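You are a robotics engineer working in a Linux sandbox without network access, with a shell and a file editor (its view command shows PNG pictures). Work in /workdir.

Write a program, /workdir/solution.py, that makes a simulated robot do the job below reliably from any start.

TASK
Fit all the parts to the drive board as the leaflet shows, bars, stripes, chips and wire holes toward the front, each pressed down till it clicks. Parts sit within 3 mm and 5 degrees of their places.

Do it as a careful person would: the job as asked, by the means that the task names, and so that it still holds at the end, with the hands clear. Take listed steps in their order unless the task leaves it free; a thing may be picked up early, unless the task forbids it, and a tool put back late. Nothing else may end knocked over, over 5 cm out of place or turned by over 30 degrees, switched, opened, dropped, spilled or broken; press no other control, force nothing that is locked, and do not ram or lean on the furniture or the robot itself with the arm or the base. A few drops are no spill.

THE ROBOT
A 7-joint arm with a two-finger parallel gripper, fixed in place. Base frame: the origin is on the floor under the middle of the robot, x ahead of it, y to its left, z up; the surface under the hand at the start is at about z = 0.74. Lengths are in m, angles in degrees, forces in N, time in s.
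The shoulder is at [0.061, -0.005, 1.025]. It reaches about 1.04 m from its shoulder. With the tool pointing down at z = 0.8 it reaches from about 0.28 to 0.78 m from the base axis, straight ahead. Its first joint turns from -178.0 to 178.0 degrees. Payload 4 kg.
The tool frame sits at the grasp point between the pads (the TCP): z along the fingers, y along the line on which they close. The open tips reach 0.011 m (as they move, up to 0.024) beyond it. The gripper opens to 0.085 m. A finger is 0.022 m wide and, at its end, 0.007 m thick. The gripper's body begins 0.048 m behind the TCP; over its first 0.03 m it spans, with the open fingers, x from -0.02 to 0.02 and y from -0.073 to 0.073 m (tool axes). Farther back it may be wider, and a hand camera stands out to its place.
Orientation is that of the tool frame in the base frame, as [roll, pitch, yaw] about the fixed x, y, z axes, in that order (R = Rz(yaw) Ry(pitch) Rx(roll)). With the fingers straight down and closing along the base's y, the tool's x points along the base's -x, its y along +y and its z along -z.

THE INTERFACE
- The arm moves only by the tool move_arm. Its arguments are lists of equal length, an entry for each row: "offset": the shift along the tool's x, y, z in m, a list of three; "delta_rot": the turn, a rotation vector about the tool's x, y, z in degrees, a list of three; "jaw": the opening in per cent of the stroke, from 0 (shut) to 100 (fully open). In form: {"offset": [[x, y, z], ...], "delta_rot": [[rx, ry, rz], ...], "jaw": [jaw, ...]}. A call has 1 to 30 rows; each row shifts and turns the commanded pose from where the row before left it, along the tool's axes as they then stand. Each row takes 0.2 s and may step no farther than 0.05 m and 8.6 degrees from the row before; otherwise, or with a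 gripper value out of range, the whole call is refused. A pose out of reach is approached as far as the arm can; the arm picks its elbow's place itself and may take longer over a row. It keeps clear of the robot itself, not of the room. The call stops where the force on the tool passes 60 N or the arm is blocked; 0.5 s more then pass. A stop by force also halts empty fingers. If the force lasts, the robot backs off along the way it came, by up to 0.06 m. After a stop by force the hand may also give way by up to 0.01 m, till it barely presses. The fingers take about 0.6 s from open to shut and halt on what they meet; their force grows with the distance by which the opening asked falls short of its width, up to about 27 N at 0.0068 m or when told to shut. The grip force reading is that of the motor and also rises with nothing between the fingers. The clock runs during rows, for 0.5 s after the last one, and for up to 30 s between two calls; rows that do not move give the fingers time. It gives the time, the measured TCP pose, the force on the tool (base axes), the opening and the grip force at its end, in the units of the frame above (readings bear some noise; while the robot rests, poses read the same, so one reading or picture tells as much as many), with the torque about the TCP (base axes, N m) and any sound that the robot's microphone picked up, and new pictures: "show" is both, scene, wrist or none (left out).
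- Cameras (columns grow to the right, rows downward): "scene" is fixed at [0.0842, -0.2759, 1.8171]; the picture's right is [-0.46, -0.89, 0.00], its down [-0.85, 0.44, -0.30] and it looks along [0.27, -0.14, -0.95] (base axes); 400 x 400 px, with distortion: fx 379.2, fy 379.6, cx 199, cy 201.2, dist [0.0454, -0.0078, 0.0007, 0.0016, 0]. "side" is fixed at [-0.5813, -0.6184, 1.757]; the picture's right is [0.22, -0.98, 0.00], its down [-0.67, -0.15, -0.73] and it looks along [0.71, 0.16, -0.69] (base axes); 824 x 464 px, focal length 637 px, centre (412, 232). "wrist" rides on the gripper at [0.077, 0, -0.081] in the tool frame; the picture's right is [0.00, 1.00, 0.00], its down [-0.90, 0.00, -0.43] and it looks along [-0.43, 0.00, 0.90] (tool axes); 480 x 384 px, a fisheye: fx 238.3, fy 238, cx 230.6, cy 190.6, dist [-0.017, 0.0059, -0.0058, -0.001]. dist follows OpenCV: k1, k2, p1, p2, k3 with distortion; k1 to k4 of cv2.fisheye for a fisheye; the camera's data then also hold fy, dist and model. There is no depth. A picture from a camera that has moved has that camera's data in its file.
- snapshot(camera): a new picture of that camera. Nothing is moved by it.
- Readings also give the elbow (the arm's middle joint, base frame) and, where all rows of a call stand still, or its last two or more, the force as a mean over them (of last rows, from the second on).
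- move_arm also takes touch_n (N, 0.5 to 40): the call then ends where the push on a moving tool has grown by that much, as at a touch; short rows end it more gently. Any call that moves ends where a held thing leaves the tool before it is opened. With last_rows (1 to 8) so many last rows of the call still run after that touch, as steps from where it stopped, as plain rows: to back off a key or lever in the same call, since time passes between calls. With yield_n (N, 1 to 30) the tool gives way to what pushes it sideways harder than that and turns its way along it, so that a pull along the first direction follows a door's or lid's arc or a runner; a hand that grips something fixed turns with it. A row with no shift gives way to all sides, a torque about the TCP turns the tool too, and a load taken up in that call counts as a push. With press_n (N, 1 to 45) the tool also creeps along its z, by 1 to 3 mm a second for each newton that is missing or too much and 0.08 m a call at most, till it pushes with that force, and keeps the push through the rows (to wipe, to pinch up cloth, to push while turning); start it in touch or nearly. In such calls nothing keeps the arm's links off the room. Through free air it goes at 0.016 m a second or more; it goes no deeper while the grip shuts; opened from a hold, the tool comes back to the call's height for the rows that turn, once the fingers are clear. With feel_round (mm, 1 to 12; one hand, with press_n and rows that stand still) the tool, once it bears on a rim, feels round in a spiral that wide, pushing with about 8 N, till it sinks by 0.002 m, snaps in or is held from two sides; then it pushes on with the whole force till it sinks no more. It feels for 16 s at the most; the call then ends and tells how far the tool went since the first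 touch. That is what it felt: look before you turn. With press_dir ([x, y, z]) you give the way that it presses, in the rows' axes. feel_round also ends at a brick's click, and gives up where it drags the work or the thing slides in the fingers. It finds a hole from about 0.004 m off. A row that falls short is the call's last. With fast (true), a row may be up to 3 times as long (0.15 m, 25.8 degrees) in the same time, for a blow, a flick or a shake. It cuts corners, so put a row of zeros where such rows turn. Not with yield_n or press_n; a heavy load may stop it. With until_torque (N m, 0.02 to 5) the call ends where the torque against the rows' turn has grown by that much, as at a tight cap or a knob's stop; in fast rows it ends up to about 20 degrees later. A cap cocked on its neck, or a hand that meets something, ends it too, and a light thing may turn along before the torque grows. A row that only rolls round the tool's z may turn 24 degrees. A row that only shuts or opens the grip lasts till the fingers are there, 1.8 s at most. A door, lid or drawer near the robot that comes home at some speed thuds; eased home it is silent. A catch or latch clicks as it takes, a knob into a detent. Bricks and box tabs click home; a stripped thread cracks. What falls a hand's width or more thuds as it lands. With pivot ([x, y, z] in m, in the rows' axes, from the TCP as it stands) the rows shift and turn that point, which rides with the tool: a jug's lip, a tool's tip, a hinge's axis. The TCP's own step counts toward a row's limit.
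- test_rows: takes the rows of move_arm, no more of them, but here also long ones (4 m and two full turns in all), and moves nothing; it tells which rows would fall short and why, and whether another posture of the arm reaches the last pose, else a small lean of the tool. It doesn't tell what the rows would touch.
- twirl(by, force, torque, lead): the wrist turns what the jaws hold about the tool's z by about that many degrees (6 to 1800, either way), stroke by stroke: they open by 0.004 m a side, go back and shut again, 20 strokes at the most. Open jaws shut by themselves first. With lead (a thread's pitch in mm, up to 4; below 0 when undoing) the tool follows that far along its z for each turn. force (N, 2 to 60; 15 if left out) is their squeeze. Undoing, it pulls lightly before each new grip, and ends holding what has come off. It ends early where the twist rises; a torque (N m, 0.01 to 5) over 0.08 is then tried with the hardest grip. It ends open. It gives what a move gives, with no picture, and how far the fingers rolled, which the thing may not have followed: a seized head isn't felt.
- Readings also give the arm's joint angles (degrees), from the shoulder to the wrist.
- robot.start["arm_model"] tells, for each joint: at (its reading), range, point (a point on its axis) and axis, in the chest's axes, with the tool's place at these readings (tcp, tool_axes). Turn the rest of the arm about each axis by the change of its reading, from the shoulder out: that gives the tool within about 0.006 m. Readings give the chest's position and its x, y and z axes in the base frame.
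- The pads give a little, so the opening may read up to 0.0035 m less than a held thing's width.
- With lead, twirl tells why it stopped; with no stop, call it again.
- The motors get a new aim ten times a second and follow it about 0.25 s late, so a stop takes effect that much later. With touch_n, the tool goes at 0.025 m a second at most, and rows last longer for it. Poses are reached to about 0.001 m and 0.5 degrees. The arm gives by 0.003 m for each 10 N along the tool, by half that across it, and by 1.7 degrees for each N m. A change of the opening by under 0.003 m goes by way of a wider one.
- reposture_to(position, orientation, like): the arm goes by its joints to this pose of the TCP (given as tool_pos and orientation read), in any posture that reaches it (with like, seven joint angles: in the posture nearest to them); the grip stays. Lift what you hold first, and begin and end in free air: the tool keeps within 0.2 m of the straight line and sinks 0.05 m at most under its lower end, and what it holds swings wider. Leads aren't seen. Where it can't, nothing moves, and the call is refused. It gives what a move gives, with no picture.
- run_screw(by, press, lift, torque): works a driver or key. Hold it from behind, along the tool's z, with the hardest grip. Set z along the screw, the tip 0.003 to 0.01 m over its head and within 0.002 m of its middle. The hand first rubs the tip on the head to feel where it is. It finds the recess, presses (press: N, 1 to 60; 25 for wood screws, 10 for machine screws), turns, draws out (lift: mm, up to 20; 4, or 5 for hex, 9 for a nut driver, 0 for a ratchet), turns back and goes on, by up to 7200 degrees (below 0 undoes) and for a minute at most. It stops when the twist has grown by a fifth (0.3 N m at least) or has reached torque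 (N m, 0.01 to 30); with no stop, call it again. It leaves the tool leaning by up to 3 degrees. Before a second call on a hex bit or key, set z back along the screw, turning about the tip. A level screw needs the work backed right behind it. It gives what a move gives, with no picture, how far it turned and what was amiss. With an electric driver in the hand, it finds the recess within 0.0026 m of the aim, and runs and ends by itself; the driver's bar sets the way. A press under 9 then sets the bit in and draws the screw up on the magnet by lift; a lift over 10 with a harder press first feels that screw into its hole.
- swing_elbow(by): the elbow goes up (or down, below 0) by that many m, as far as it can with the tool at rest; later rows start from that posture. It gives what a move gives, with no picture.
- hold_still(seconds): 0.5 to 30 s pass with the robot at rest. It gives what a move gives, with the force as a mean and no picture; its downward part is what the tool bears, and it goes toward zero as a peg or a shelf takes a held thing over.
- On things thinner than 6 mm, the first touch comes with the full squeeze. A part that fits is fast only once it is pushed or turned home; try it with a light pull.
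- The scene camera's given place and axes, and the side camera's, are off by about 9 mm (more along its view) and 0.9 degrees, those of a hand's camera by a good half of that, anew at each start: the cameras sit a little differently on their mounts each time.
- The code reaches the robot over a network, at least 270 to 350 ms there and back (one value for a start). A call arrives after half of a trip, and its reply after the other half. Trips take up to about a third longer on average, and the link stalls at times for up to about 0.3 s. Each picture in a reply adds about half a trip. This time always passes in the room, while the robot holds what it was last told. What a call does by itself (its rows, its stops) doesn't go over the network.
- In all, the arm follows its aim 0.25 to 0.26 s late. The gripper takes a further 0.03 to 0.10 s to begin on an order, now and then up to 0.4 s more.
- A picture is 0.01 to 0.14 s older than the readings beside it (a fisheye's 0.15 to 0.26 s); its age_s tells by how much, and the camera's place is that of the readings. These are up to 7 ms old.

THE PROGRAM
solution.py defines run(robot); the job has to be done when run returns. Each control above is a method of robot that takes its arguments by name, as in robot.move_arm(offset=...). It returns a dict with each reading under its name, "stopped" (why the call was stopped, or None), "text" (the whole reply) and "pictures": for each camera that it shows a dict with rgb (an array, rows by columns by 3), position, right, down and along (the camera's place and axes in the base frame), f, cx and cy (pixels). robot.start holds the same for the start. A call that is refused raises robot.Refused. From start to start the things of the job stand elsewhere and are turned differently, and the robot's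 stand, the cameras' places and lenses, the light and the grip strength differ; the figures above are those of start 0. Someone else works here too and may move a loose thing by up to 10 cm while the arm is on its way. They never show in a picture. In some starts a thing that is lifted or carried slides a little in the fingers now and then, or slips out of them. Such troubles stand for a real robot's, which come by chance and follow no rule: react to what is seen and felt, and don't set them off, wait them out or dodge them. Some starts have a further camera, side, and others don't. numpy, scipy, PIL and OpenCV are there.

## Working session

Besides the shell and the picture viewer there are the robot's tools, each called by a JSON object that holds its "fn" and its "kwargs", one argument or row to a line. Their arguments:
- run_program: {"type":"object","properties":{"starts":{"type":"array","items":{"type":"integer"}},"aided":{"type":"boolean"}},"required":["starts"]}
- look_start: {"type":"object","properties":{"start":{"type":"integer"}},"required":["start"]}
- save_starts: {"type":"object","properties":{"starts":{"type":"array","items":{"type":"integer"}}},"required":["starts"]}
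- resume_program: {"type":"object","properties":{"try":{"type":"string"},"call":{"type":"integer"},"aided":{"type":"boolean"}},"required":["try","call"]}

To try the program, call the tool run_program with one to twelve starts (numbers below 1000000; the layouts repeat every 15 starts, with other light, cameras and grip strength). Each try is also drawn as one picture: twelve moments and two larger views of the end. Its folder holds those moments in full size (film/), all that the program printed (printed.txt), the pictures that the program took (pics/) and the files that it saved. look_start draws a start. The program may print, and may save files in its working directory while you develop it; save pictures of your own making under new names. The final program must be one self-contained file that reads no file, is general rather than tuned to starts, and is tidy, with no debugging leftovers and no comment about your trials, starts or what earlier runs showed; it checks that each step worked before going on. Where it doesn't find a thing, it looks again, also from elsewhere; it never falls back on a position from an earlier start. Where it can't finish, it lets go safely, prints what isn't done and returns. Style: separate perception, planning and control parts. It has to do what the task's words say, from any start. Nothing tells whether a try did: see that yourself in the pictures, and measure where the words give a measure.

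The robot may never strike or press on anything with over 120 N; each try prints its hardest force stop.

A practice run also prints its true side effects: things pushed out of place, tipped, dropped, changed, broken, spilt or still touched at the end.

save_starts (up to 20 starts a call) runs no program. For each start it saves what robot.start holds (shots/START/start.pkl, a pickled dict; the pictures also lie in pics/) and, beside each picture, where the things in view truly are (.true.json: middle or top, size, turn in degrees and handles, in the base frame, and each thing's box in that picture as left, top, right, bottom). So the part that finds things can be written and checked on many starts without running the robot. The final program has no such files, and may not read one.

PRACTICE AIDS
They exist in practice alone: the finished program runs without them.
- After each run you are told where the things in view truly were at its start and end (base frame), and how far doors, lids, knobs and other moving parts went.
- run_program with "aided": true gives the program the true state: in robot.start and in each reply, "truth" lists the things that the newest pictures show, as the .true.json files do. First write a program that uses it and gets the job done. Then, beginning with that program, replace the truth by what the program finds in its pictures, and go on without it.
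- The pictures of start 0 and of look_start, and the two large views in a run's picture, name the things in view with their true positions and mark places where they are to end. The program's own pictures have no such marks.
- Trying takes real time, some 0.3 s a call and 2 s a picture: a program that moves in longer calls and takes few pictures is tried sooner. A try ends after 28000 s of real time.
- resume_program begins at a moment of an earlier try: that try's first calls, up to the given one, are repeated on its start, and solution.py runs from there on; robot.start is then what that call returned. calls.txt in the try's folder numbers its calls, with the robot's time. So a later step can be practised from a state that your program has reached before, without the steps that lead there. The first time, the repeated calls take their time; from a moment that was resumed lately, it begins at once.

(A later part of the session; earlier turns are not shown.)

```bash
cd /workdir; cat dev/src/00_head.py dev/src/10_geometry.py dev/src/20_catalogue.py
```

```text
"""Fits the nineteen parts of the drive board in the order of its leaflet.

The file has five sections: geometry, the catalogue of things, perception,
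planning and control. Poses are 4 x 4 matrices in the base frame, lengths are
in metres (in the catalogue in millimetres) and angles are in degrees.
"""
import dataclasses
import functools
import itertools
from dataclasses import dataclass, field

import cv2
import numpy as np
from scipy import ndimage
from scipy.spatial import ConvexHull
from scipy.spatial.transform import Rotation


# =============================================================================
# Geometry
# =============================================================================

MM = 0.001
X, Y, Z = np.eye(3)


def unit(v):
    v = np.asarray(v, float)
    return v / (np.linalg.norm(v, axis=-1, keepdims=True) + 1e-12)


def turn(axis, degrees):
    return Rotation.from_rotvec(unit(axis) * np.radians(degrees)).as_matrix()


def turns(axis, degrees):
    """The rotations about one axis by an array of angles."""
    cross = np.cross(np.eye(3), axis)
    angles = np.radians(degrees)[..., None, None]
    return np.eye(3) + np.sin(angles) * cross + (1 - np.cos(angles)) * (cross @ cross)


def rotvec(matrix):
    return Rotation.from_matrix(matrix).as_rotvec(degrees=True)


def frame(rotation=None, origin=(0, 0, 0)):
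    pose = np.eye(4)
    if rotation is not None:
        pose[:3, :3] = rotation
    pose[:3, 3] = origin
    return pose


def inverse(pose):
    return frame(pose[:3, :3].T, -pose[:3, 3] @ pose[:3, :3])


def carry(pose, points):
    """The points, given in the pose's own axes, in the outer frame."""
    return np.asarray(points) @ pose[:3, :3].T + pose[:3, 3]


def shifted(pose, by):
    return frame(pose[:3, :3], pose[:3, 3] + by)


def nudged(pose, twist, about):
    """The pose moved by a twist (shift, rotation vector in radians) about a point."""
    rotation = Rotation.from_rotvec(twist[3:]).as_matrix()
    return frame(rotation @ pose[:3, :3], about + rotation @ (pose[:3, 3] - about) + twist[:3])


def between(start, end, share):
    rotation = Rotation.from_rotvec(share * rotvec(start[:3, :3].T @ end[:3, :3]), degrees=True)
    return frame(start[:3, :3] @ rotation.as_matrix(), start[:3, 3] + share * (end[:3, 3] - start[:3, 3]))


def apart(a, b):
    """The distance and the angle between two poses."""
    return np.linalg.norm(a[:3, 3] - b[:3, 3]), np.linalg.norm(rotvec(a[:3, :3].T @ b[:3, :3]))


def heading(v):
    return np.degrees(np.arctan2(v[1], v[0]))


def angle_between(a, b):
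    return np.degrees(np.arccos(np.clip(unit(a) @ unit(b), -1, 1)))


def aligning(a, b):
    """The least rotation that brings one direction onto another."""
    axis = np.cross(a, b)
    return turn(axis if np.linalg.norm(axis) > 1e-6 else np.cross(a, (0.6, 0.48, 0.64)), angle_between(a, b))


def sphere_points(count):
    index = np.arange(count) + 0.5
    z = 1 - 2 * index / count
    around = np.pi * (1 + 5 ** 0.5) * index
    return np.stack([np.sqrt(1 - z * z) * np.cos(around), np.sqrt(1 - z * z) * np.sin(around), z], 1)


class Solid:
    """A convex prism of one material.

    A mark is a solid of which only one face counts. A black or white mark is told by
    its contrast with what is round it rather than by its colour.
    """

    def __init__(self, outline, low, high, material, axis=2, smooth=False, mark=None):
        self.material, self.smooth, self.mark = material, smooth, mark
        self.contrast = 0 if mark is None else {"black": 1, "white": -1}.get(material, 0)
        count = len(outline)
        rings = [np.roll(np.c_[outline, np.full(count, level)], axis + 1, 1) * MM for level in (low, high)]
        self.corners = np.vstack(rings)
        self.centre = self.corners.mean(0)
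        self.radius = np.linalg.norm(self.corners - self.centre, axis=1).max()
        ring = np.arange(count)
        after = (ring + 1) % count
        self.faces = [[i, j, j + count, i + count] for i, j in zip(ring, after)]
        self.faces += [list(ring[::-1]), list(ring + count)]
        first = np.array([self.corners[face[:3]] for face in self.faces])
        self.normals = unit(np.cross(first[:, 1] - first[:, 0], first[:, 2] - first[:, 1]) / MM ** 2)
        self.offsets = np.sum(self.normals * first[:, 0], 1)
        self.edges = [(i, j, i, count, False) for i, j in zip(ring, after)]
        self.edges += [(i + count, j + count, i, count + 1, False) for i, j in zip(ring, after)]
        self.edges += [(j, j + count, i, j, smooth) for i, j in zip(ring, after)]

    def depth_inside(self, points):
        return -(points @ self.normals.T - self.offsets).max(-1)

    def entry(self, origins, directions, shrink=0.0):
        """How far each ray runs till it enters (infinity for a miss), and by which face."""
        slope = directions @ self.normals.T
        room = self.offsets - shrink - origins @ self.normals.T
        reach = room / np.where(np.abs(slope) < 1e-9, 1e-9, slope)
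        inward = np.where(slope <= -1e-9, reach, -np.inf)
        near = inward.max(-1)
        far = np.where(slope <= -1e-9, np.inf, reach).min(-1)
        return np.where((near < far) & (far > 0), near, np.inf), inward.argmax(-1)


def span(size):
    return (-size / 2, size / 2) if np.isscalar(size) else size


def box(x, y, z, material, at=(0, 0), mark=None):
    """A box from ranges (low, high), or from sizes about the middle."""
    (x0, x1), (y0, y1) = np.add(span(x), at[0]), np.add(span(y), at[1])
    return Solid([(x0, y0), (x1, y0), (x1, y1), (x0, y1)], *span(z), material, mark=mark)


def rod(radius, along, material, at=(0, 0), axis=2, sides=24, mark=None):
    around = (np.arange(sides) + 0.5) * 2 * np.pi / sides
    outline = radius * np.stack([np.cos(around), np.sin(around)], 1) + at
    return Solid(outline, *span(along), material, axis, smooth=True, mark=mark)


class Shape:
    """A rigid thing made of solids, with points along its edges and on its faces."""

    def __init__(self, solids, spacing=1.5):
        self.solids = solids
        self.bodies = [solid for solid in solids if solid.mark is None]
        self.corners = np.vstack([solid.corners for solid in self.bodies])
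        self.low, self.high = self.corners.min(0), self.corners.max(0)
        self.middle = (self.low + self.high) / 2
        self.radius = np.linalg.norm(self.corners - self.middle, axis=1).max()
        self.centres = np.array([solid.centre for solid in self.bodies])
        self.reaches = np.array([solid.radius for solid in self.bodies]) + MM
        self.materials = sorted({solid.material for solid in solids})
        self.spacing = spacing * MM
        self.contrasts = np.array([solid.contrast for solid in solids])
        self.marks = np.array([np.zeros(3) if solid.mark is None else solid.mark for solid in solids])

    def blocks(self, points, toward, shrink=0.1 * MM):
        """Whether the shape stands in the rays that start at the points."""
        points, toward = np.broadcast_arrays(points, toward)
        hidden = np.zeros(points.shape[:-1], bool)
        lines = self.centres - points[..., None, :]
        ahead = np.maximum(np.einsum("...sk,...k->...s", lines, toward), 0)
        near = np.einsum("...sk,...sk->...s", lines, lines) - ahead ** 2 < self.reaches ** 2
        for index in np.flatnonzero(near.reshape(-1, len(self.bodies)).any(0)):
            rays = near[..., index]
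            hidden[rays] |= np.isfinite(self.bodies[index].entry(points[rays], toward[rays], shrink)[0])
        return hidden

    def cast(self, origin, directions):
        """The distance to the first solid on each ray, that solid's index and its normal."""
        distance = np.full(len(directions), np.inf)
        index = np.full(len(directions), -1)
        normal = np.zeros((len(directions), 3))
        for number, solid in enumerate(self.solids):
            centre = solid.centre - origin
            near = np.flatnonzero(centre @ centre - (directions @ centre) ** 2 < solid.radius ** 2)
            if not len(near):
                continue
            reach, face = solid.entry(origin, directions[near])
            first = (reach < distance[near]) & (reach > 0)
            near = near[first]
            distance[near], index[near], normal[near] = reach[first], number, solid.normals[face[first]]
        return distance, index, normal

    def edges(self):
        """Points on the edges: place, direction, the two faces' normals, smoothness, solid."""
        rows = []
        for number, solid in enumerate(self.solids):
            for i, j, a, b, smooth in solid.edges:
                normals = solid.normals[[a, b]]
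                if solid.mark is not None and (normals @ solid.mark).max() < 0.9:
                    continue
                start, line = solid.corners[i], solid.corners[j] - solid.corners[i]
                length = np.linalg.norm(line)
                if length < 1.2 * MM:
                    continue
                margin = 0 if solid.smooth and not smooth else min(0.7 * MM / length, 0.4)
                count = max(1, round(length * (1 - 2 * margin) / self.spacing))
                for share in margin + (1 - 2 * margin) * (np.arange(count) + 0.5) / count:
                    rows.append((start + share * line, line / length, *normals, smooth, number))
        return [np.array(column) for column in zip(*rows)]

    def surface(self, spacing):
        """Points on the outer faces: place, normal, area and index of the material."""
        rows, solids = [], [solid for solid in self.solids if not solid.contrast]
        for solid in solids:
            for face, normal in zip(solid.faces, solid.normals):
                if solid.mark is not None and normal @ solid.mark < 0.9:
                    continue
                points, area = face_points(solid.corners[face], spacing)
                free = np.ones(len(points), bool)
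                for other in solids:
                    if other is not solid:
                        free &= other.depth_inside(points + normal * 0.02 * MM) < 0
                rows += [(point, normal, area, self.materials.index(solid.material)) for point in points[free]]
        return [np.array(column) for column in zip(*rows)]


def face_points(corners, spacing):
    """Evenly spread points on a rectangle or a regular polygon, and the area of each."""
    if len(corners) == 4:
        u, v = corners[1] - corners[0], corners[3] - corners[0]
        counts = [max(1, round(np.linalg.norm(side) / spacing)) for side in (u, v)]
        a, b = np.meshgrid(*[(np.arange(count) + 0.5) / count for count in counts])
        points = corners[0] + a.reshape(-1, 1) * u + b.reshape(-1, 1) * v
        return points, np.linalg.norm(np.cross(u, v)) / len(points)
    centre = corners.mean(0)
    u = corners[0] - centre
    v = np.cross(unit(np.cross(u, corners[1] - centre)), u)
    area = np.pi * u @ u
    count = max(1, round(area / spacing ** 2))
    index = np.arange(count)
    radius, around = np.sqrt((index + 0.5 * (count > 1)) / count), index * 2.39996
    return centre + np.outer(radius * np.cos(around), u) + np.outer(radius * np.sin(around), v), area / count



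# =============================================================================
# Catalogue: the parts, the board, the leaflet's order and the hand
# =============================================================================
# A part's origin is the middle of its body's underside, its front is -y and
# its pins point along -z. The board's origin is on the bench under its middle.

BENCH = 0.74


def on_top(x, y, level, material, at=(0, 0)):
    return box(x, y, (level - 0.05, level + 0.05), material, at, mark=Z)


def on_front(x, level, z, material, at=0):
    return box(x, (level - 0.05, level + 0.05), z, material, (at, 0), mark=-Y)


@dataclass(eq=False)
class Kind:
    """A kind of part. Its first solid is its body, which looks alike in so many turns about z."""
    name: str
    solids: list
    symmetric: bool = False
    alike: int = 2
    spacing: float = 1.5

    def __post_init__(self):
        self.shape = Shape(self.solids, self.spacing)
        self.pin_length, self.height = -self.shape.low[2], self.shape.high[2]
        self.material = self.solids[0].material
        self.ribbed = self.material == "ribs"
        self.hub = self.shape.middle if self.ribbed else self.solids[0].centre

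    def twins(self, pose):
        """The poses in which the body fills the same room, or its ribs fall on each other."""
        yaws = np.arange(0, 180 if self.symmetric else 360, 360 / self.alike)
        rolls, shifts = ((0, 90, 180, 270), (0, -6.4, 6.4)) if self.ribbed else ((0, 180), (0,))
        rotations = [turn(X, roll) @ turn(Z, yaw) for roll in rolls for yaw in yaws]
        return [pose @ frame(rotation, self.hub - rotation @ self.hub + shift * MM * X)
                for shift in shifts for rotation in rotations]

    def rests(self):
        """The ways in which it can rest on a level: the direction that is up, and the tilt that tips it."""
        hull = ConvexHull(self.shape.corners)
        rests = []
        for plane in np.unique(hull.equations.round(5), axis=0):
            foot = self.shape.corners[np.abs(self.shape.corners @ plane[:3] + plane[3]) < 0.05 * MM]
            outline = ((foot - self.hub) @ aligning(plane[:3], Z).T)[:, :2] / MM
            inside = cv2.pointPolygonTest(cv2.convexHull(np.float32(outline)), (0, 0), True) * MM
            if inside > 0:
                rests.append((-unit(plane[:3]), heading((-(self.hub @ plane[:3] + plane[3]), inside))))
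        return rests


ALONG_X, ALONG_Y, ROUND = (4, 0.8), (0.8, 4), (1.6, 1.6)
FILM_PINS = [((x, 0), ROUND) for x in (-12, 12)]
FUSE_PINS = [((x, 0), (8, 1)) for x in (-8, 8)]
RELAY_PINS = [((-6, -5.5), ALONG_X), ((6, -5.5), ALONG_X), ((-6, 5.5), ALONG_X), ((6, 5.5), ALONG_Y)]
INDUCTOR_PINS = [((x, y), ROUND) for x in (-11, 11) for y in (-6, 6)]
MODULE_PINS = [((x, y), ALONG_X if y < 0 else ALONG_Y) for x in (-12, 12) for y in (-6, 6)]
CAN_PINS = [((-5, 0), ALONG_Y), ((5, 0), ALONG_X)]
TRANSFORMER_PINS = [(at, ROUND) for at in ((-15, -12), (15, -12), (-9, 12), (9, 12))]


def pins(layout, length=7):
    return [box(*size, (-length, 0), "metal", at) for at, size in layout]


def fuse(colour):
    return Kind(f"{colour} fuse", [box(28.2, 8.2, (0, 22), colour), *pins(FUSE_PINS, 11)], symmetric=True)


def connector(ways):
    solids = [box(7.62 * ways + 1.8, 15, (0, 16), "green"), box(7.62 * ways - 3, 6.8, (-8, 0), "green")]
    for x in 7.62 * (np.arange(ways) - (ways - 1) / 2):
        solids += [on_front(4.5, -7.5, (4, 9.8), "black", x), on_top(3, 3, 16, "white", (x, 0))]
    return Kind(f"{ways}-way connector", solids)


def card(colour, material):
    solids = [box(40, 1.6, (3.5, 40), material), box(40, 7, (0, 3.5), "black"), box(36, 1.6, (-7, 0), "metal"),
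              box((-14, 2), (-2.6, -0.8), (8.7, 24.5), "black"), box((5.6, 16.4), (-3.6, -0.8), (11.5, 16.5), "metal")]
    return Kind(f"{colour} card", solids)


def heat_sink():
    solids = [box(1.6, 28, (4, 23), "ribs", (x, 0)) for x in np.linspace(-12.8, 12.8, 5)]
    solids += [box(1.6, 28, (-5, 23), "mirror", (x, 0)) for x in (-19.2, 19.2)]
    solids += [box(36.8, 1.6, (-5, 0), "mirror", (0, y)) for y in (-13.2, 13.2)]
    solids += [box(36.8, 28, (0, 4), "mirror"), on_top(36.8, 27, 4, "ribs")]
    for x in np.linspace(-19.2, 19.2, 7):
        solids += [on_top(1.6, 28, 23, "white", (x, 0)), on_front(1.6, -14, (4, 23), "white", x),
                   box(1.6, (13.95, 14.05), (4, 23), "white", (x, 0), mark=Y)]
    return Kind("heat sink", solids, symmetric=True, spacing=2.5)


FILM = Kind("film capacitor", [box(32, 15, (0, 24), "yellow"), *pins(FILM_PINS)], symmetric=True)
RELAY = Kind("relay", [box(22, 22, (0, 24), "black"), on_top(19, 19, 24, "print"),
                       on_top(18, 3, 24.05, "white", (0, -7.6)), *pins(RELAY_PINS)], alike=4)
INDUCTOR = Kind("ring inductor", [rod(14.2, 11, "copper", (17.3, 0), axis=1), box(32, 20, (0, 3), "black"),
                                  *pins(INDUCTOR_PINS)], symmetric=True)
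MODULE = Kind("power module", [box(36, 24, (0, 18), "beige"), on_top(30, 3, 18, "black", (0, -8.5)),
                               *pins(MODULE_PINS)])
CAN = Kind("round capacitor", [rod(12.5, (0, 40), "brown"), rod(9.7, (39.95, 40.05), "metal", mark=Z),
                               box(10, (-12.3, -9.5), (0.5, 40.1), "white"), on_front(10, -12.55, (1, 39), "white"),
                               *pins(CAN_PINS)], alike=36)
TRANSFORMER = Kind("transformer", [box(42.4, 36.6, (0, 23), "navy"), box(31, 25, (23, 31.2), "navy"),
                                   on_top(31, 25, 31.2, "label"), on_top(26, 3, 31.25, "black", (0, -8.6)),
                                   *pins(TRANSFORMER_PINS)])


@dataclass(eq=False)
class Seat:
    """Where the leaflet puts a part, with the size and colour of the socket under it."""
    kind: Kind
    at: tuple
    socket: tuple = None
    material: str = "white"
    holes: list = ()

    @property
    def pose(self):
        return frame(None, np.multiply(self.at, MM))

    def solids(self):
        if self.socket is None:
            return []
        place, top = self.at[:2], self.at[2]
        holes = [on_top(*np.add(size, 1), top, "black", np.add(place, at)) for at, size in self.holes]
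        return [box(*self.socket, (26.4, top), self.material, place), *holes]


LEAFLET_ORDER = [
    *[Seat(FILM, (x, 0, 33.8), (34.4, 17.4), "white", FILM_PINS) for x in (18, 62)],
    *[Seat(fuse(colour), (x, -54, 37.7), (33, 12.8), "black", FUSE_PINS)
      for colour, x in (("red", 18), ("blue", 60), ("orange", 102))],
    *[Seat(connector(ways), (x, -54, 34.7), (7.62 * ways + 3.4, 14.9), "green", [((0, 0), (7.62 * ways - 4.5, 6.6))])
      for ways, x in ((3, -110), (2, -72), (4, -30))],
    *[Seat(RELAY, (x, -4, 33.8), (24.4, 24.4), "white", RELAY_PINS) for x in (-108, -68, -28)],
    Seat(card("red", "maroon"), (108, 12, 33.8), (41.6, 8.9), "black"),
    Seat(card("purple", "purple"), (108, -19, 33.8), (41.6, 8.9), "black"),
    Seat(INDUCTOR, (-44, 52, 33.8), (34.4, 22.4), "white", INDUCTOR_PINS),
    Seat(MODULE, (102, 55, 33.8), (36.4, 24.4), "white", MODULE_PINS),
    Seat(heat_sink(), (102, 55, 51.8)),
    *[Seat(CAN, (x, 52, 33.8), (26.4, 26.4), "white", CAN_PINS) for x in (5, 48)],
    Seat(TRANSFORMER, (-102, 50, 33.8), (44.4, 38.4), "white", TRANSFORMER_PINS),
]

BOARD = Shape([box(304, 188, (0, 8.2), "metal"), box(267, 160, (8.2, 26.4), "laminate"),
               box((133.4, 150), 161, (8.2, 27), "metal"), box((-150, -133.4), 161, (8.2, 27), "metal"),
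               *[solid for seat in LEAFLET_ORDER for solid in seat.solids()]], spacing=2.5)

TRAY_TOP, POCKET_DEPTH = 18, 11
TRAY_POCKETS = {
    "left": [(-60, 62.3, 15.6, 5.4), (0, 62.3, 29.4, 17.4), (60, 62.3, 25.1, 15.1), (-60, 0, 27.4, 3.4),
             (0, 0, 39, 3.4), (60, 0, 17.4, 16.4), (-60, -62.1, 17.4, 16.4), (0, -62.1, 25.6, 3.2),
             (60, -62.1, 28.9, 8.4)],
    "right": [(50.2, 58.5, 33.4, 27.4), (-60, 18.3, 39, 3.4), (0, 18.3, 15.6, 5.4), (-60, -27.8, 25.6, 3.2),
              (0, -27.8, 17.4, 16.4), (60, -27.8, 27.4, 3.4), (-60, -74, 13.7, 8.4), (0, -74, 25.6, 3.2),
              (60, -74, 21.4, 8.4)],
}
TRAYS = {side: Shape([box(179.6, 195.6, (0, TRAY_TOP), "foam"),
                      *[on_top(x, y, TRAY_TOP, "black", at) for *at, x, y in pockets]], spacing=3)
         for side, pockets in TRAY_POCKETS.items()}

LEAFLET = Shape([Solid([(0, 0), (200, 0), (146, 262)], -212, 212, "clutter", axis=0)], spacing=6)
UNCHARTED = Shape([box(1300, 840, (0, 60), "clutter"),
                   Solid([(150, 0), (420, 0), (420, 330), (320, 330)], -650, 650, "clutter", axis=0)])


STROKE = 0.085
WRIST = Shape([Solid([(-85, 39), (-130, 39), (-130, 110), (-96, 100), (-78, 78)], -22, 22, "black", axis=1),
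               box((-70, 0), 90, (-190, -140), "white"), rod(48, (-360, -150), "white", sides=12)], spacing=20)


def finger_reach(opening):
    """How far the finger tips stand beyond the TCP."""
    return -0.033 + np.sqrt(0.0575 ** 2 - (opening / 2 - 0.0055) ** 2)


def link(start, end, thickness, width):
    """A bar of the hand between two points (y, z), as wide as given along x."""
    along = unit(np.subtract(end, start)) * thickness / 2
    side = np.array([-along[1], along[0]])
    start, end = start - along, end + along
    return Solid([start - side, end - side, end + side, start + side], *span(width), "black", axis=0)


@functools.lru_cache(256)
def hand_shape(opening):
    """The gripper in the tool frame; the two pads come first."""
    half, tip = opening / 2 / MM, finger_reach(opening) / MM
    joint = np.array([half + 7.7, tip - 44.5])
    elbow = joint + (18, -6.5)
    swing = np.arctan2(joint[0] - 13.2, joint[1] + 77.5) - np.arctan2(37, 44) + np.arctan2(31.5, -4.1)
    crank = (30.6, -83.5) + 31.8 * np.array([np.sin(swing), np.cos(swing)])
    solids = [box(22, sorted((side * half, side * (half + 7.5))), (tip - 38, tip), "black") for side in (-1, 1)]
    rib = np.array([(7, -40), (15, -40), (12, -10), (7, -7.5)]) + (half, tip)
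    root = np.array([13.2, -77.5])
    for mirror in ((-1, 1), (1, 1)):
        solids += [Solid((rib * mirror)[::mirror[0]], -7, 7, "black", axis=0),
                   link(joint * mirror, elbow * mirror, 12, 27),
                   link(root * mirror, joint * mirror, 12, 28),
                   link(root * mirror, (0.33 * root + 0.67 * joint) * mirror, 13, 39),
                   link(crank * mirror, elbow * mirror, 13, 27)]
    solids += [box(64, 85, (-100, -59), "black"), rod(39, (-150, -70), "black", sides=12)]
    return Shape(solids)
```

```bash
cd /workdir; cat dev/src/30_views.py dev/src/35_board.py dev/src/40_colour.py
```

```text
# =============================================================================
# Perception: pictures and edges
# =============================================================================


class View:
    """A picture with its camera; pose holds the axes right, down and along."""

    def __init__(self, picture, tool=None, opening=None):
        self.rgb = np.asarray(picture["rgb"], np.float32)
        axes = np.stack([picture["right"], picture["down"], picture["along"]], 1)
        self.given = frame(Rotation.from_matrix(axes).as_matrix(), picture["position"])
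        self.pose = self.given
        self.focal = np.array([picture["f"], picture.get("fy", picture["f"])])
        self.centre = np.array([picture["cx"], picture["cy"]])
        self.dist = np.asarray(picture.get("dist", np.zeros(5)), float)
        self.fisheye = picture.get("model") == "fisheye"
        self.tool, self.opening = tool, opening
        self.gain = np.ones(3)

    @property
    def eye(self):
        return self.pose[:3, 3]

    @property
    def hand(self):
        return [] if self.tool is None else [(hand_shape(round(self.opening, 3)), self.tool)]

    def project(self, points):
        """Pixels (column, row) of points; far outside the picture for those not in front."""
        x, y, z = np.moveaxis((points - self.eye) @ self.pose[:3, :3], -1, 0)
        k = self.dist
        if self.fisheye:
            radius = np.hypot(x, y) + 1e-12
            angle = np.arctan2(radius, z)
            a2 = np.minimum(angle, 1.3) ** 2
            scale = angle * (1 + a2 * (k[0] + a2 * (k[1] + a2 * (k[2] + a2 * k[3])))) / radius
            x, y = x * scale, y * scale
        else:
            x, y = np.clip(x / np.maximum(z, 1e-6), -2, 2), np.clip(y / np.maximum(z, 1e-6), -2, 2)
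            r2 = x * x + y * y
            scale = 1 + r2 * (k[0] + r2 * (k[1] + r2 * k[4]))
            x, y = (x * scale + 2 * k[2] * x * y + k[3] * (r2 + 2 * x * x),
                    y * scale + 2 * k[3] * x * y + k[2] * (r2 + 2 * y * y))
        return np.stack([x, y], -1) * self.focal + self.centre

    def rays(self, pixels):
        matrix = np.array([[self.focal[0], 0, self.centre[0]], [0, self.focal[1], self.centre[1]], [0, 0, 1]])
        undistort = cv2.fisheye.undistortPoints if self.fisheye else cv2.undistortPoints
        flat = undistort(np.reshape(pixels, (-1, 1, 2)).astype(float), matrix, self.dist)[:, 0]
        return (unit(np.c_[flat, np.ones(len(flat))]) @ self.pose[:3, :3].T).reshape(*np.shape(pixels)[:-1], 3)

    def contains(self, pixels, margin=2):
        rows, columns = self.rgb.shape[:2]
        inside = (pixels >= margin).all(-1) & (pixels <= np.array([columns, rows]) - 1 - margin).all(-1)
        if self.fisheye:
            inside &= np.linalg.norm((pixels - self.centre) / self.focal, axis=-1) < 1.0
        return inside

    def shows(self, points, others=()):
        """Whether points lie in the picture and neither behind the hand nor behind other things."""
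        visible = self.contains(self.project(points))
        for shape, pose in [*self.hand, *others]:
            local = carry(inverse(pose), points[visible])
            toward = unit(carry(inverse(pose), self.eye) - local)
            visible[visible] = ~shape.blocks(local + 0.5 * MM * toward, toward, shrink=-0.3 * MM)
        return visible

    def sample(self, pixels, image=None, interpolation=cv2.INTER_CUBIC):
        """The picture (or another image) at pixels given as rows x columns x 2."""
        pixels = pixels.astype(np.float32)
        return cv2.remap(self.rgb if image is None else image, pixels[..., 0], pixels[..., 1],
                         interpolation, borderMode=cv2.BORDER_REPLICATE)


@dataclass
class EdgeMatches:
    """For points on a shape's edges: how far along `across` the picture has the edge."""
    points: np.ndarray
    across: np.ndarray
    offset: np.ndarray
    pixel: np.ndarray
    strength: np.ndarray
    outline: np.ndarray = None
    index: np.ndarray = None

    def rows(self, about):
        """How each offset changes with a twist of the shape about a point."""
        return np.c_[self.across, np.cross(self.points - about, self.across)]

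    def weights(self, scale, offset=None):
        """Robust weights (1 / m^2), with the scale of outliers in pixels."""
        miss = (self.offset if offset is None else offset) / self.pixel
        return self.strength / (1 + (miss / scale) ** 2) ** 2 / (0.5 * self.pixel) ** 2


def facing_edges(shape, eye):
    """The indices of the edge points seen from a place in the shape's own frame, and which are outline."""
    points, _, first, second, smooth, number = shape.edges
    toward = unit(eye - points)
    a, b = np.sum(first * toward, 1), np.sum(second * toward, 1)
    mark = shape.marks[number]
    plain = ~mark.any(1)
    outline = plain & (a * b < 0)
    crease = plain & (np.minimum(a, b) > 0.2) & ~smooth
    index = np.flatnonzero(outline | crease | (np.sum(mark * toward, 1) > 0.3))
    index = index[~shape.blocks(points[index], toward[index])]
    return index, outline[index]


def visible_edges(view, shape, pose, others=()):
    """Like facing_edges, without the points that the hand or other (shape, pose) pairs hide."""
    index, outline = facing_edges(shape, carry(inverse(pose), view.eye))
    seen = view.shows(carry(pose, shape.edges[0][index]), others)
    return index[seen], outline[seen]


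def match_edges(view, shape, pose, reach, seen):
    """Looks across each visible edge, up to reach pixels, for the step in colour."""
    index, outline = seen
    points = carry(pose, shape.edges[0][index])
    along = shape.edges[1][index] @ pose[:3, :3].T
    sight = points - view.eye
    across = np.cross(along, unit(sight))
    slant = np.linalg.norm(across, axis=1)
    across = unit(across)
    outward = (shape.edges[2][index] + shape.edges[3][index]) @ pose[:3, :3].T
    across *= np.where(np.sum(across * outward, 1) < 0, -1, 1)[:, None]
    pixel = np.linalg.norm(sight, axis=1) / view.focal[0]
    if not len(index):
        return EdgeMatches(points, across, pixel, pixel, pixel, outline, index)
    step = 0.25
    steps = np.arange(-reach - 1.5, reach + 1.51, step)
    origin = view.project(points)
    out = view.project(points + across * pixel[:, None]) - origin
    side = unit(view.project(points + along * pixel[:, None]) - origin)
    line = origin[:, None] + steps[:, None] * out[:, None]
    profile = sum(view.sample(line + k * side[:, None]) for k in (-0.8, 0, 0.8)) / 3
    change = ndimage.gaussian_filter1d(profile, 0.45 / step, axis=1, order=1, mode="nearest") / step
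    grey = change.mean(-1)
    size = np.sqrt(grey ** 2 + 4 * np.mean((change - grey[..., None]) ** 2, -1))
    contrast = size / (0.035 * profile.mean(-1) + 2.5)
    peak = np.zeros(size.shape, bool)
    peak[:, 1:-1] = (size[:, 1:-1] >= size[:, :-2]) & (size[:, 1:-1] > size[:, 2:])
    peak &= (np.abs(steps) <= reach) & (grey * shape.contrasts[shape.edges[5][index], None] >= 0)
    merit = peak * np.minimum(contrast, 3) * np.exp(-(steps / reach) ** 2)
    best = np.clip(merit.argmax(1), 1, len(steps) - 2)
    row = np.arange(len(best))
    before, top, after = (size[row, best + k] for k in (-1, 0, 1))
    place = steps[best] + step * np.clip(0.5 * (before - after) / np.minimum(before - 2 * top + after, -1e-6), -1, 1)
    strength = np.clip(contrast[row, best] - 0.4, 0, 1) * (merit[row, best] > 0) * np.clip(slant * 1.3, 0, 1)
    return EdgeMatches(points, across, place * pixel, pixel, strength, outline, index)



# =============================================================================
# Perception: the board and the hand camera's mount
# =============================================================================


def plane_grid(half_x, half_y, cell, level=0.0):
    """Points of a level plane, laid out like a picture from above."""
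    x, y = np.meshgrid(np.arange(-half_x, half_x + cell / 2, cell), np.arange(half_y, -half_y - cell / 2, -cell))
    return np.stack([x, y, np.full(x.shape, level)], -1)


@functools.lru_cache
def board_pattern(cell):
    """The empty board from above, in rough colours."""
    paint = {"laminate": (70, 125, 80), "green": (55, 110, 60), "white": (200, 200, 180),
             "metal": (190, 190, 175), "black": (55, 55, 55)}
    colours = np.float32([paint[solid.material] for solid in BOARD.solids] + [(95, 120, 130)])
    grid = plane_grid(0.156, 0.096, cell, 0.03)
    eye = 5 * Z
    index = BOARD.cast(eye, unit(grid.reshape(-1, 3) - eye))[1]
    return cv2.GaussianBlur(colours[index].reshape(grid.shape), (0, 0), 0.8)


def match_board(view, middle, half, yaws, cell=3 * MM):
    """The board pose that fits the picture best within a square, and the likeness (up to 1)."""
    pattern = board_pattern(cell)
    grid = plane_grid(half + 0.156, half + 0.096, cell, 0.03)
    best = (-1.0, None)
    for yaw in yaws:
        plane = frame(turn(Z, yaw), (*middle[:2], BENCH))
        likeness = cv2.matchTemplate(view.sample(view.project(carry(plane, grid))), pattern, cv2.TM_CCOEFF_NORMED)
        _, peak, _, (column, row) = cv2.minMaxLoc(likeness)
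        if peak > best[0]:
            at = grid[row + pattern.shape[0] // 2, column + pattern.shape[1] // 2] * (1, 1, 0)
            best = (peak, plane @ frame(None, at))
    return best[1], best[0]


def locate_board(view, middle, half):
    """Searches all turns coarsely, then finely round the best."""
    pose, _ = match_board(view, middle, half, range(0, 360, 4), cell=6 * MM)
    return match_board(view, pose[:3, 3], 0.018, heading(pose[:3, 0]) + np.arange(-4, 4.1, 0.5))


def match_sockets(view, board, reach, cell=0.8 * MM):
    """Finds the white sockets' tops up to reach pixels away; each counts as two edges."""
    found = []
    for top in (solid.corners[4:] for solid in BOARD.bodies if solid.material == "white"):
        if not view.shows(carry(board, top)).all():
            continue
        middle = carry(board, top.mean(0))
        pixel = np.linalg.norm(middle - view.eye) / view.focal[0]
        pattern = np.pad(np.ones(np.int32(np.ptp(top, axis=0)[1::-1] / cell + 0.5), np.float32), 5)
        half = (np.array(pattern.shape[::-1]) - 1 + 2 * round(reach * pixel / cell)) * cell / 2
        grid = carry(board, top.mean(0) + plane_grid(*half, cell))
        likeness = cv2.matchTemplate(view.sample(view.project(grid)).min(-1), pattern, cv2.TM_CCOEFF_NORMED)
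        _, peak, _, (column, row) = cv2.minMaxLoc(likeness)
        shift = grid[row:row + pattern.shape[0], column:column + pattern.shape[1]].mean((0, 1)) - middle
        first = unit(np.cross(middle - view.eye, board[:3, 0]))
        for across in (first, unit(np.cross(middle - view.eye, first))):
            found.append((middle, across, across @ shift, pixel, np.clip(3 * peak - 1, 0, 1)))
    columns = [np.array(column) for column in zip(*found)] or [np.zeros((0, 3))] * 2 + [np.zeros(0)] * 3
    return EdgeMatches(*columns)


def match_board_edges(view, board, reach, others=()):
    return match_edges(view, BOARD, board, reach, visible_edges(view, BOARD, board, others))


def solve_edges(blocks, stiffness, pull, reach):
    """Robust least squares over (matches, rows) blocks, with a spring on each unknown."""
    change = np.zeros(len(stiffness))
    for scale in (reach, reach / 2, reach / 3):
        normal, right = np.diag(stiffness), stiffness * pull
        for matches, rows in blocks:
            weighted = rows.T * matches.weights(max(scale, 0.6), matches.offset - rows @ change)
            normal, right = normal + weighted @ rows, right + weighted @ matches.offset
        change = np.linalg.solve(normal, right)
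    return change


def edge_share(matches):
    """The share of the edge points that the pictures confirm."""
    found = [each.strength * (np.abs(each.offset) < 0.8 * each.pixel) for each in matches]
    return np.concatenate(found).sum() / (sum(map(len, found)) + 10)


def calibrate(views, board, mount):
    """Fits the board's pose and the camera's mount to the board's edges.

    The mount is the camera's true pose in its given pose. Each view may also be a little
    off by itself. Returns the two poses and the share of edges that were confirmed.
    """
    spread = [0.05, 0.05, 0.0001, 0.0001, 0.0001, 0.2] + [0.006] * 3 + [0.012] * 3
    spread += ([0.35 * MM] * 3 + [0.001] * 3) * len(views)
    moved = np.zeros(len(spread))
    for match, reach in [(match_sockets, r) for r in (20, 10, 6)] + [(match_board_edges, r) for r in (2.5, 2, 1.5, 1.5)]:
        blocks = []
        for number, view in enumerate(views):
            own = slice(12 + 6 * number, 18 + 6 * number)
            view.pose = view.given @ mount
            view.pose = nudged(view.pose, moved[own], view.eye)
            matches = match(view, board, reach)
            rows = np.zeros((len(matches.offset), len(spread)))
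            rows[:, :6], rows[:, own] = matches.rows(board[:3, 3]), -matches.rows(view.eye)
            rows[:, 6:12] = rows[:, own] @ np.kron(np.eye(2), view.pose[:3, :3])
            blocks.append((matches, rows))
        change = solve_edges(blocks, np.power(spread, -2.0), -moved, reach)
        moved += change
        board = nudged(board, change[:6], board[:3, 3])
        mount = mount @ nudged(np.eye(4), change[6:12], np.zeros(3))
    return levelled(board), mount, edge_share([matches for matches, _ in blocks])


def levelled(pose):
    """The nearest pose that stands flat on the bench."""
    return frame(turn(Z, heading(pose[:3, 0])), (*pose[:2, 3], BENCH))


# =============================================================================
# Perception: colours
# =============================================================================
# Pictures are balanced so that the bench has its listed colour. A paint is a
# colour in full light, the deepest usual shade, the share of glare, how much
# it mirrors the bench and the tolerance of its hue.

PAINTS = {
    "bench": ((101, 126, 135), 0.45, 0.02, 0.4, 0.026),
    "foam": ((83, 89, 87), 0.4, 0.02, 0.15, 0.026),
    "laminate": ((38, 93, 57), 0.6, 0.9, 0.15, 0.035),
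    "metal": ((214, 224, 206), 0.26, 0.35, 0.25, 0.037),
    "white": ((207, 213, 191), 0.35, 0.1, 0.5, 0.03),
    "beige": ((186, 202, 186), 0.27, 0.1, 0.3, 0.028),
    "black": ((47, 54, 51), 0.15, 0.3, 0.2, 0.045),
    "yellow": ((230, 207, 60), 0.25, 0.1, 0.5, 0.035),
    "red": ((172, 55, 41), 0.35, 0.6, 0.25, 0.04),
    "orange": ((209, 123, 38), 0.35, 0.3, 0.45, 0.04),
    "blue": ((46, 93, 165), 0.35, 0.4, 0.5, 0.035),
    "green": ((65, 144, 84), 0.28, 0.8, 0.2, 0.035),
    "navy": ((35, 70, 135), 0.25, 0.4, 0.25, 0.04),
    "brown": ((62, 45, 34), 0.24, 0.2, 0.35, 0.04),
    "maroon": ((105, 38, 30), 0.18, 0.7, 0.12, 0.04),
    "purple": ((70, 50, 97), 0.17, 0.6, 0.15, 0.035),
    "wire": ((125, 80, 36), 0.3, 0.9, 0.05, 0.07),
}
BLENDS = {"copper": {"wire": 0.9, "beige": 0.05, "black": 0.05}, "print": {"black": 0.6, "metal": 0.4},
          "label": {"white": 0.8, "print": 0.2}, "anything": {}, "clutter": {}, "ribs": {},
          "mirror": {"metal": 0.5, "bench": 0.15, "laminate": 0.1, "foam": 0.1, "black": 0.15}}
MATERIALS = [*PAINTS, *BLENDS]
NEUTRAL = (0.97, 1, 0.98)
TONE_LOW, TONE_STEP, TONE_BINS = np.array([2.0, -1.6, -1.6]), np.array([0.08, 0.04, 0.04]), (52, 88, 80)


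def tone(rgb):
    """Brightness and two hue axes, all logarithmic."""
    level = np.log(np.maximum(rgb, 0) + 10)
    return np.stack([level.mean(-1), level[..., 0] - level[..., 1], level[..., 2] - level[..., 1]], -1)


def tone_bin(rgb):
    index = np.int32((tone(rgb) - TONE_LOW) / TONE_STEP)
    return np.ravel_multi_index(tuple(np.moveaxis(index, -1, 0)), TONE_BINS, mode="clip")


def paint_density(colour, shade, glare, mirror, tolerance):
    light, shine, tint = np.meshgrid(np.geomspace(shade, 1, 30), np.r_[0, np.geomspace(25, 200, 30)],
                                     np.linspace(0.2, 1, 6) * mirror)
    weights = np.where(shine > 0, glare / 30, 1 - glare) * np.where(light > 0.75, 1, 0.4 * light / 0.75)
    sources = ((light, colour), (shine * light, NEUTRAL), (tint, PAINTS["bench"][0]))
    rgb = np.minimum(sum(np.multiply.outer(share, tinge) ** 2.2 for share, tinge in sources) ** (1 / 2.2), 270)
    counts = np.bincount(tone_bin(rgb).ravel(), weights.ravel() / weights.sum(), np.prod(TONE_BINS))
    spread = np.array([0.1, tolerance, tolerance]) / TONE_STEP
    return sum(share * ndimage.gaussian_filter(counts.reshape(TONE_BINS), width * spread).ravel()
               for share, width in ((0.88, 1), (0.12, 2.5)))


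@functools.lru_cache
def densities():
    """For each tone and material, how much likelier the tone is than on an unknown thing."""
    table = {name: paint_density(*paint) * 20000 for name, paint in PAINTS.items()}
    for name, shares in BLENDS.items():
        table[name] = sum(share * table[paint] for paint, share in shares.items())
    table["anything"] = np.mean([table[name] for name in PAINTS if name not in ("bench", "foam")], 0) + 1
    table["ribs"] = table["mirror"]
    table["clutter"] = np.max([table[name] for name in PAINTS], 0)
    return np.stack([table[name] for name in MATERIALS], 1).astype(np.float32)


def first_hits(eye, rays, things):
    """For each ray, the distance to the bench or the nearest (shape, pose) and the material there."""
    depth = (BENCH - eye[2]) / np.minimum(rays[:, 2], -1e-3)
    material = np.full(len(rays), MATERIALS.index("bench"))
    for shape, pose in things:
        centre = carry(pose, shape.middle) - eye
        near = np.flatnonzero(centre @ centre - np.maximum(rays @ centre, 0) ** 2 < shape.radius ** 2)
        if len(near):
            distance, solid, _ = shape.cast(carry(inverse(pose), eye), rays[near] @ pose[:3, :3])
            first = distance < depth[near]
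            depth[near[first]] = distance[first]
            material[near[first]] = np.array([MATERIALS.index(each.material) for each in shape.solids])[solid[first]]
    return depth, material


def balance(view, board, things):
    """Scales the picture's colours so that the bare bench gets its listed colour."""
    points = carry(board, plane_grid(0.52, 0.3, 0.008).reshape(-1, 3))
    points = points[view.shows(points)]
    points = points[first_hits(view.eye, unit(points - view.eye), things)[1] == MATERIALS.index("bench")]
    if len(points) > 30:
        colours = view.sample(view.project(points)[None])[0]
        grey = colours.sum(1)
        usual = colours[(grey >= np.percentile(grey, 40)) & (grey <= np.percentile(grey, 80))]
        view.gain = PAINTS["bench"][0] / np.median(usual, 0)
```

```bash
cd /workdir; cat dev/src/45_furniture.py dev/src/55_scene.py dev/src/60_kinematics.py
```

```text
# =============================================================================
# Perception: the trays, the leaflet and other things on the bench
# =============================================================================

MAP_HALF, MAP_CELL = (0.66, 0.42), 4 * MM


def material_map(views, board, material, level):
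    """A map round the board: each view's chance that a level plane shows the material (NaN: not seen)."""
    grid = carry(board, plane_grid(*MAP_HALF, MAP_CELL, level))
    maps = []
    for view in views:
        density = densities()[tone_bin(view.sample(view.project(grid)) * view.gain)]
        own = density[..., MATERIALS.index(material)]
        seen = view.shows(grid.reshape(-1, 3)).reshape(own.shape) & (np.linalg.norm(grid - view.eye, axis=-1) < 0.55)
        maps.append(np.ma.array(own / (own + density[..., MATERIALS.index("anything")]), mask=~seen))
    return np.ma.stack(maps)


def match_rectangle(image, size, allowed, yaws):
    """The pose in the board's frame of the rectangle that is highest inside and lowest round it."""
    grid = plane_grid(*MAP_HALF, MAP_CELL)
    reach = MAP_CELL * round((np.hypot(*size) / 2 + 0.02) / MAP_CELL)
    best = (-np.inf, None)
    for yaw in yaws:
        beyond = (np.abs(plane_grid(reach, reach, MAP_CELL) @ turn(Z, yaw))[..., :2] - np.divide(size, 2)).max(-1)
        kernel = np.clip(-beyond / MAP_CELL, -1, 1) * (np.abs(beyond) < 0.02)
        response = cv2.filter2D(np.float32(image), -1, np.float32(kernel / np.abs(kernel).sum()))
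        at = np.unravel_index(np.argmax(np.where(allowed(grid[..., 0], grid[..., 1]), response, -np.inf)), image.shape)
        if response[at] > best[0]:
            best = (response[at], frame(turn(Z, yaw), grid[at]))
    return best[1]


def fit_edges(views, shape, pose, spread, reaches, others=(), axes=np.eye(3)):
    """Fits a pose to the shape's edges; spread is how far it may shift along and turn about each of the axes."""
    moved, twists = np.zeros(6), np.kron(np.eye(2), axes)
    for reach in reaches:
        about = carry(pose, shape.middle)
        found = [match_edges(view, shape, pose, reach, visible_edges(view, shape, pose, others)) for view in views]
        change = solve_edges([(each, each.rows(about) @ twists) for each in found], np.power(spread, -2.0), -moved, reach)
        moved += change
        pose = nudged(pose, twists @ change, about)
    return pose, found


ON_BENCH = (0.01, 0.01, 1e-5, 1e-5, 1e-5, 0.1)


def locate_trays(views, board):
    """The poses of the trays on the two sides of the board."""
    foam = material_map(views, board, "foam", TRAY_TOP * MM).mean(0).filled(0)
    poses = {}
    for side, sign in (("left", -1), ("right", 1)):
        size = (TRAYS[side].high - TRAYS[side].low)[:2]
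        pose = board @ match_rectangle(foam, size, lambda x, y: (sign * x > 0.2) & (np.abs(y) < 0.2), range(-30, 31, 2))
        near = [view for view in views if np.linalg.norm(view.eye - pose[:3, 3]) < 0.45]
        poses[side] = levelled(fit_edges(near, TRAYS[side], pose, ON_BENCH, (4, 3, 2, 1.5))[0])
    return poses


def locate_tall_things(views, board):
    """The leaflet and whatever else covers a large stretch of the bench behind the board."""
    covered = 1 - material_map(views, board, "bench", 0).max(0).filled(1)
    size = (LEAFLET.high - LEAFLET.low)[:2]
    pose = board @ match_rectangle(covered, size, lambda x, y: (y > 0.2) & (np.abs(x) < 0.25), range(-20, 21))
    pose = levelled(fit_edges(views, LEAFLET, pose @ frame(None, -LEAFLET.middle * (1, 1, 0)), ON_BENCH, (6, 4, 3, 2))[0])
    things = [(LEAFLET, pose)]
    grid = plane_grid(*MAP_HALF, MAP_CELL)
    beside = np.abs(carry(inverse(pose) @ board, grid)[..., 0]) > size[0] / 2 + 0.1
    blots = cv2.morphologyEx(np.uint8((covered > 0.7) & beside & (grid[..., 1] > 0.14)), cv2.MORPH_OPEN, np.ones((14, 14)))
    labels, count = ndimage.label(blots)
    for label in range(1, count + 1):
        outline = cv2.convexHull(np.float32(grid[labels == label][:, :2] / MM))[:, 0]
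        things.append((Shape([Solid(cv2.approxPolyDP(outline, 4, True)[:, 0], 0, 330, "clutter")]), board))
    return things


class Terrain:
    """The height of what stands on the bench, on a millimetre grid round the board."""

    SIZE = np.int32(np.multiply(MAP_HALF, 2000)) + 1

    def __init__(self, board, heights=None):
        self.board, self.spread = board, {}
        self.heights = np.zeros(self.SIZE[::-1], np.float32) if heights is None else heights

    def adding(self, things):
        heights = self.heights.copy()
        for shape, pose in things:
            pose = inverse(self.board) @ pose
            for solid in shape.solids:
                corners = (carry(pose, solid.corners)[:, :2] + MAP_HALF) / MM
                low, high = (np.clip(np.int32(end), 0, self.SIZE) for end in (corners.min(0), corners.max(0) + 2))
                x, y = np.meshgrid(*map(np.arange, low, high))
                starts = np.stack([x * MM - MAP_HALF[0], y * MM - MAP_HALF[1], np.ones(x.shape)], -1)
                top = 1 - solid.entry(carry(inverse(pose), starts), -pose[2, :3])[0]
                if solid.mark is None:
                    heights[y, x] = np.maximum(heights[y, x], top)
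                elif shape in TRAYS.values():
                    heights[y, x] -= np.isfinite(top) * POCKET_DEPTH * MM
        return Terrain(self.board, heights)

    def widened(self, margin):
        if margin not in self.spread:
            disc = cv2.getStructuringElement(cv2.MORPH_ELLIPSE if abs(margin) < 5 else cv2.MORPH_RECT,
                                             (2 * abs(margin) + 1,) * 2)
            self.spread[margin] = (cv2.dilate if margin > 0 else cv2.erode)(self.heights, disc)
        return self.spread[margin]

    def clearance(self, points, margin=0):
        """How high points are over the terrain, widened by a margin in millimetres (below 0: narrowed)."""
        local = carry(inverse(self.board), points)
        x, y = (np.clip(np.int32((local[..., k] + MAP_HALF[k]) / MM + 0.5), 0, self.SIZE[k] - 1) for k in (0, 1))
        return local[..., 2] - self.widened(margin)[y, x]

    def lowest(self, poses, points, margin):
        """For each pose, the least clearance of the points that it carries."""
        if not len(poses):
            return np.zeros(0)
        grid = frame(np.diag([1 / MM, 1 / MM, 1]), (*np.divide(MAP_HALF, MM), 0)) @ inverse(self.board)
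        x, y, z = np.float32((grid @ poses)[:, :3].swapaxes(0, 1)) @ np.float32([*points.T, np.ones(len(points))])
        return (z - cv2.remap(self.widened(margin), x, y, cv2.INTER_NEAREST, borderMode=cv2.BORDER_REPLICATE)).min(1)


@dataclass
class Scene:
    """What is known to be where."""
    board: np.ndarray
    trays: dict = field(default_factory=dict)
    tall: list = field(default_factory=list)
    bare: np.ndarray = None
    loose: list = field(default_factory=list)
    fitted: list = field(default_factory=list)
    ground: Terrain = None

    def __post_init__(self):
        if self.ground is None:
            guesses = [(UNCHARTED, self.board)]
            self.ground = Terrain(self.board).adding(self.furniture + guesses)

    @property
    def furniture(self):
        return [(BOARD, self.board), *[(TRAYS[side], pose) for side, pose in self.trays.items()], *self.tall]

    def parts(self, without=()):
        return ([(seat.kind.shape, self.board @ seat.pose) for seat in self.fitted]
                + [(part.kind.shape, part.pose) for part in self.loose if part not in without])

    def things(self, without=()):
        return self.furniture + self.parts(without)

    def terrain(self, without=()):
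        return self.ground.adding(self.parts(without))

    def map_furniture(self, views):
        for view in views:
            balance(view, self.board, self.furniture)
        self.trays, self.tall = locate_trays(views, self.board), locate_tall_things(views, self.board)
        for view in views:
            balance(view, self.board, self.furniture)
        self.ground = Terrain(self.board).adding(self.furniture)
        bench = material_map(views, self.board, "bench", 0).max(0).filled(0) > 0.5
        self.bare = ndimage.binary_erosion(ndimage.binary_closing(bench, iterations=8), iterations=12)


# =============================================================================
# Planning: the arm's postures
# =============================================================================

DOWN = np.diag([-1.0, 1.0, -1.0]) @ turn(Z, 180)


def pointing_down(camera_heading, pitch=0.0):
    """The tool with its camera toward a heading; a pitch swings the fingers that way too."""
    return turn(Z, camera_heading) @ turn(Y, -pitch) @ DOWN


class Kinematics:
    """The arm seen as a shoulder, an elbow and a wrist, which is good to a few degrees."""

    SWIVELS = np.radians(np.arange(-60, 61, 10))

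    def __init__(self, start):
        model = start["arm_model"]
        points = np.array(model["point"])
        self.shoulder = np.add(start["chest position"], (*points[0, :2], points[1, 2]))
        self.upper, self.fore, self.hand = np.linalg.norm(np.diff([*points[1::2], model["tcp"]], axis=0), axis=1)
        self.low, self.high = np.array(model["range"]).T

    def chain(self, joints):
        """The elbows, the wrists and the tool poses for rows of joint angles."""
        q = np.atleast_2d(joints).T
        upper = turns(Z, q[0]) @ turns(Y, q[1])
        fore = upper @ turns(Z, -q[2]) @ turns(Y, q[3])
        hand = fore @ turns(Z, -q[4]) @ turns(Y, q[5]) @ turns(Z, 180 - q[6])
        elbows = self.shoulder + self.upper * upper[:, :, 2]
        wrists = elbows + self.fore * fore[:, :, 2]
        return elbows, wrists, [frame(axes, wrist + self.hand * axes[:, 2]) for axes, wrist in zip(hand, wrists)]

    def postures(self, poses):
        """For each pose, sets of joint angles that reach it, and how awkward each is (infinity: unusable)."""
        line = (poses[:, :3, 3] - self.hand * poses[:, :3, 2] - self.shoulder)[:, None]
        distance = np.linalg.norm(line, axis=-1, keepdims=True)
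        along = np.clip((self.upper ** 2 - self.fore ** 2 + distance ** 2) / (2 * distance), -self.upper, self.upper)
        side = unit(np.cross(Z, line))
        out = np.cos(self.SWIVELS)[:, None] * np.cross(unit(line), side) + np.sin(self.SWIVELS)[:, None] * side
        elbow = along * unit(line) + np.sqrt(self.upper ** 2 - along ** 2) * out
        sign = np.where(np.sum(elbow[..., :2] * line[..., :2], -1) < 0, -1, 1)
        q1 = np.degrees(np.arctan2(sign * elbow[..., 1], sign * elbow[..., 0]))
        q2 = sign * np.degrees(np.arccos(np.clip(elbow[..., 2] / self.upper, -1, 1)))
        upper = turns(Z, q1) @ turns(Y, q2)
        x, y, z = np.einsum("nsij,nsi->jns", upper, unit(line - elbow))
        q3, q4 = -np.degrees(np.arctan2(y, x)), np.degrees(np.arccos(np.clip(z, -1, 1)))
        wrist = (upper @ turns(Z, -q3) @ turns(Y, q4)).swapaxes(2, 3) @ poses[:, None, :3, :3] @ turn(Z, 180)
        q5 = -np.degrees(np.arctan2(wrist[..., 1, 2], wrist[..., 0, 2]))
        q6 = np.degrees(np.arccos(np.clip(wrist[..., 2, 2], -1, 1)))
        q7 = -np.degrees(np.arctan2(wrist[..., 2, 1], -wrist[..., 2, 0]))
        joints = np.concatenate([np.stack([q1, q2, q3, q4, q5 + flip, q6 * (1 - flip / 90), q7 + flip], -1)
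                                 for flip in (0, 180)], 1)
        joints = (joints + 180) % 360 - 180
        room = np.minimum(joints - self.low, self.high - joints) - (12, 5, 12, 3, 12, 3, 10)
        room[..., 3] = np.minimum(room[..., 3], joints[..., 3] - 16)
        strain = np.sum(1.5 * np.exp(-room / 7), -1) + 1.5 * np.exp(-(joints[..., 5] / 18) ** 2)
        strain += np.tile(self.SWIVELS, 2) ** 2 + (joints[..., 2] / 120) ** 2 + (joints[..., 4] / 150) ** 2
        return joints, np.where((room.min(-1) > 0) & (np.hypot(line[..., 0], line[..., 1]) > 0.17), strain, np.inf)

    def strains(self, poses):
        return self.postures(np.asarray(poses))[1].min(1)

    def posture(self, pose, near):
        """The easiest posture for the pose, with some weight on staying near another."""
        joints, strain = (each[0] for each in self.postures(pose[None]))
        return joints[np.argmin(strain + np.abs(joints - near).sum(1) / 500)]

    def twist(self, start, end):
        """How far the tool turns about its own axis when the joints go straight from start to end."""
        poses = self.chain(np.linspace(start, end, 16))[2]
        return sum(rotvec(a[:3, :3].T @ b[:3, :3])[2] for a, b in zip(poses, poses[1:]))

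    def arc(self, start, end, twist, inward=0.0):
        """Close poses on a way round the shoulder, bent inward, with the roll of the tool nearest to twist."""
        axis = np.cross(start[:3, 2], end[:3, 2])
        tilt = angle_between(start[:3, 2], end[:3, 2])
        roll = rotvec((turn(axis, tilt) @ start[:3, :3]).T @ end[:3, :3])[2]
        roll += 360 * round((twist - roll) / 360)
        ends = [pose[:3, 3] - self.shoulder for pose in (start, end)]
        polar = [(np.hypot(*place[:2]), heading(place), place[2]) for place in ends]
        count = 2 * int(max((apart(start, end)[0] + 2 * inward) / 0.034, np.hypot(roll, tilt) / 7.8)) + 2
        poses = []
        for share in np.linspace(0, 1, count + 1):
            radius, around, height = np.add(polar[0], share * np.subtract(polar[1], polar[0]))
            poses.append(frame(turn(axis, share * tilt) @ start[:3, :3] @ turn(Z, share * roll),
                               self.shoulder + turn(Z, around) @ (radius - inward * np.sin(np.pi * share), 0, height)))
        return np.array(poses)

    def aloft(self, pose):
        """The pose moved to where the arm has room to swing."""
        wrist = pose[:3, 3] - self.hand * pose[:3, 2] - self.shoulder
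        radius = np.hypot(*wrist[:2])
        place = pose[:3, 3] + wrist * (1, 1, 0) * (np.clip(radius, 0.33, 0.42) / radius - 1)
        return frame(pose[:3, :3], (*place[:2], BENCH + 0.27))
```

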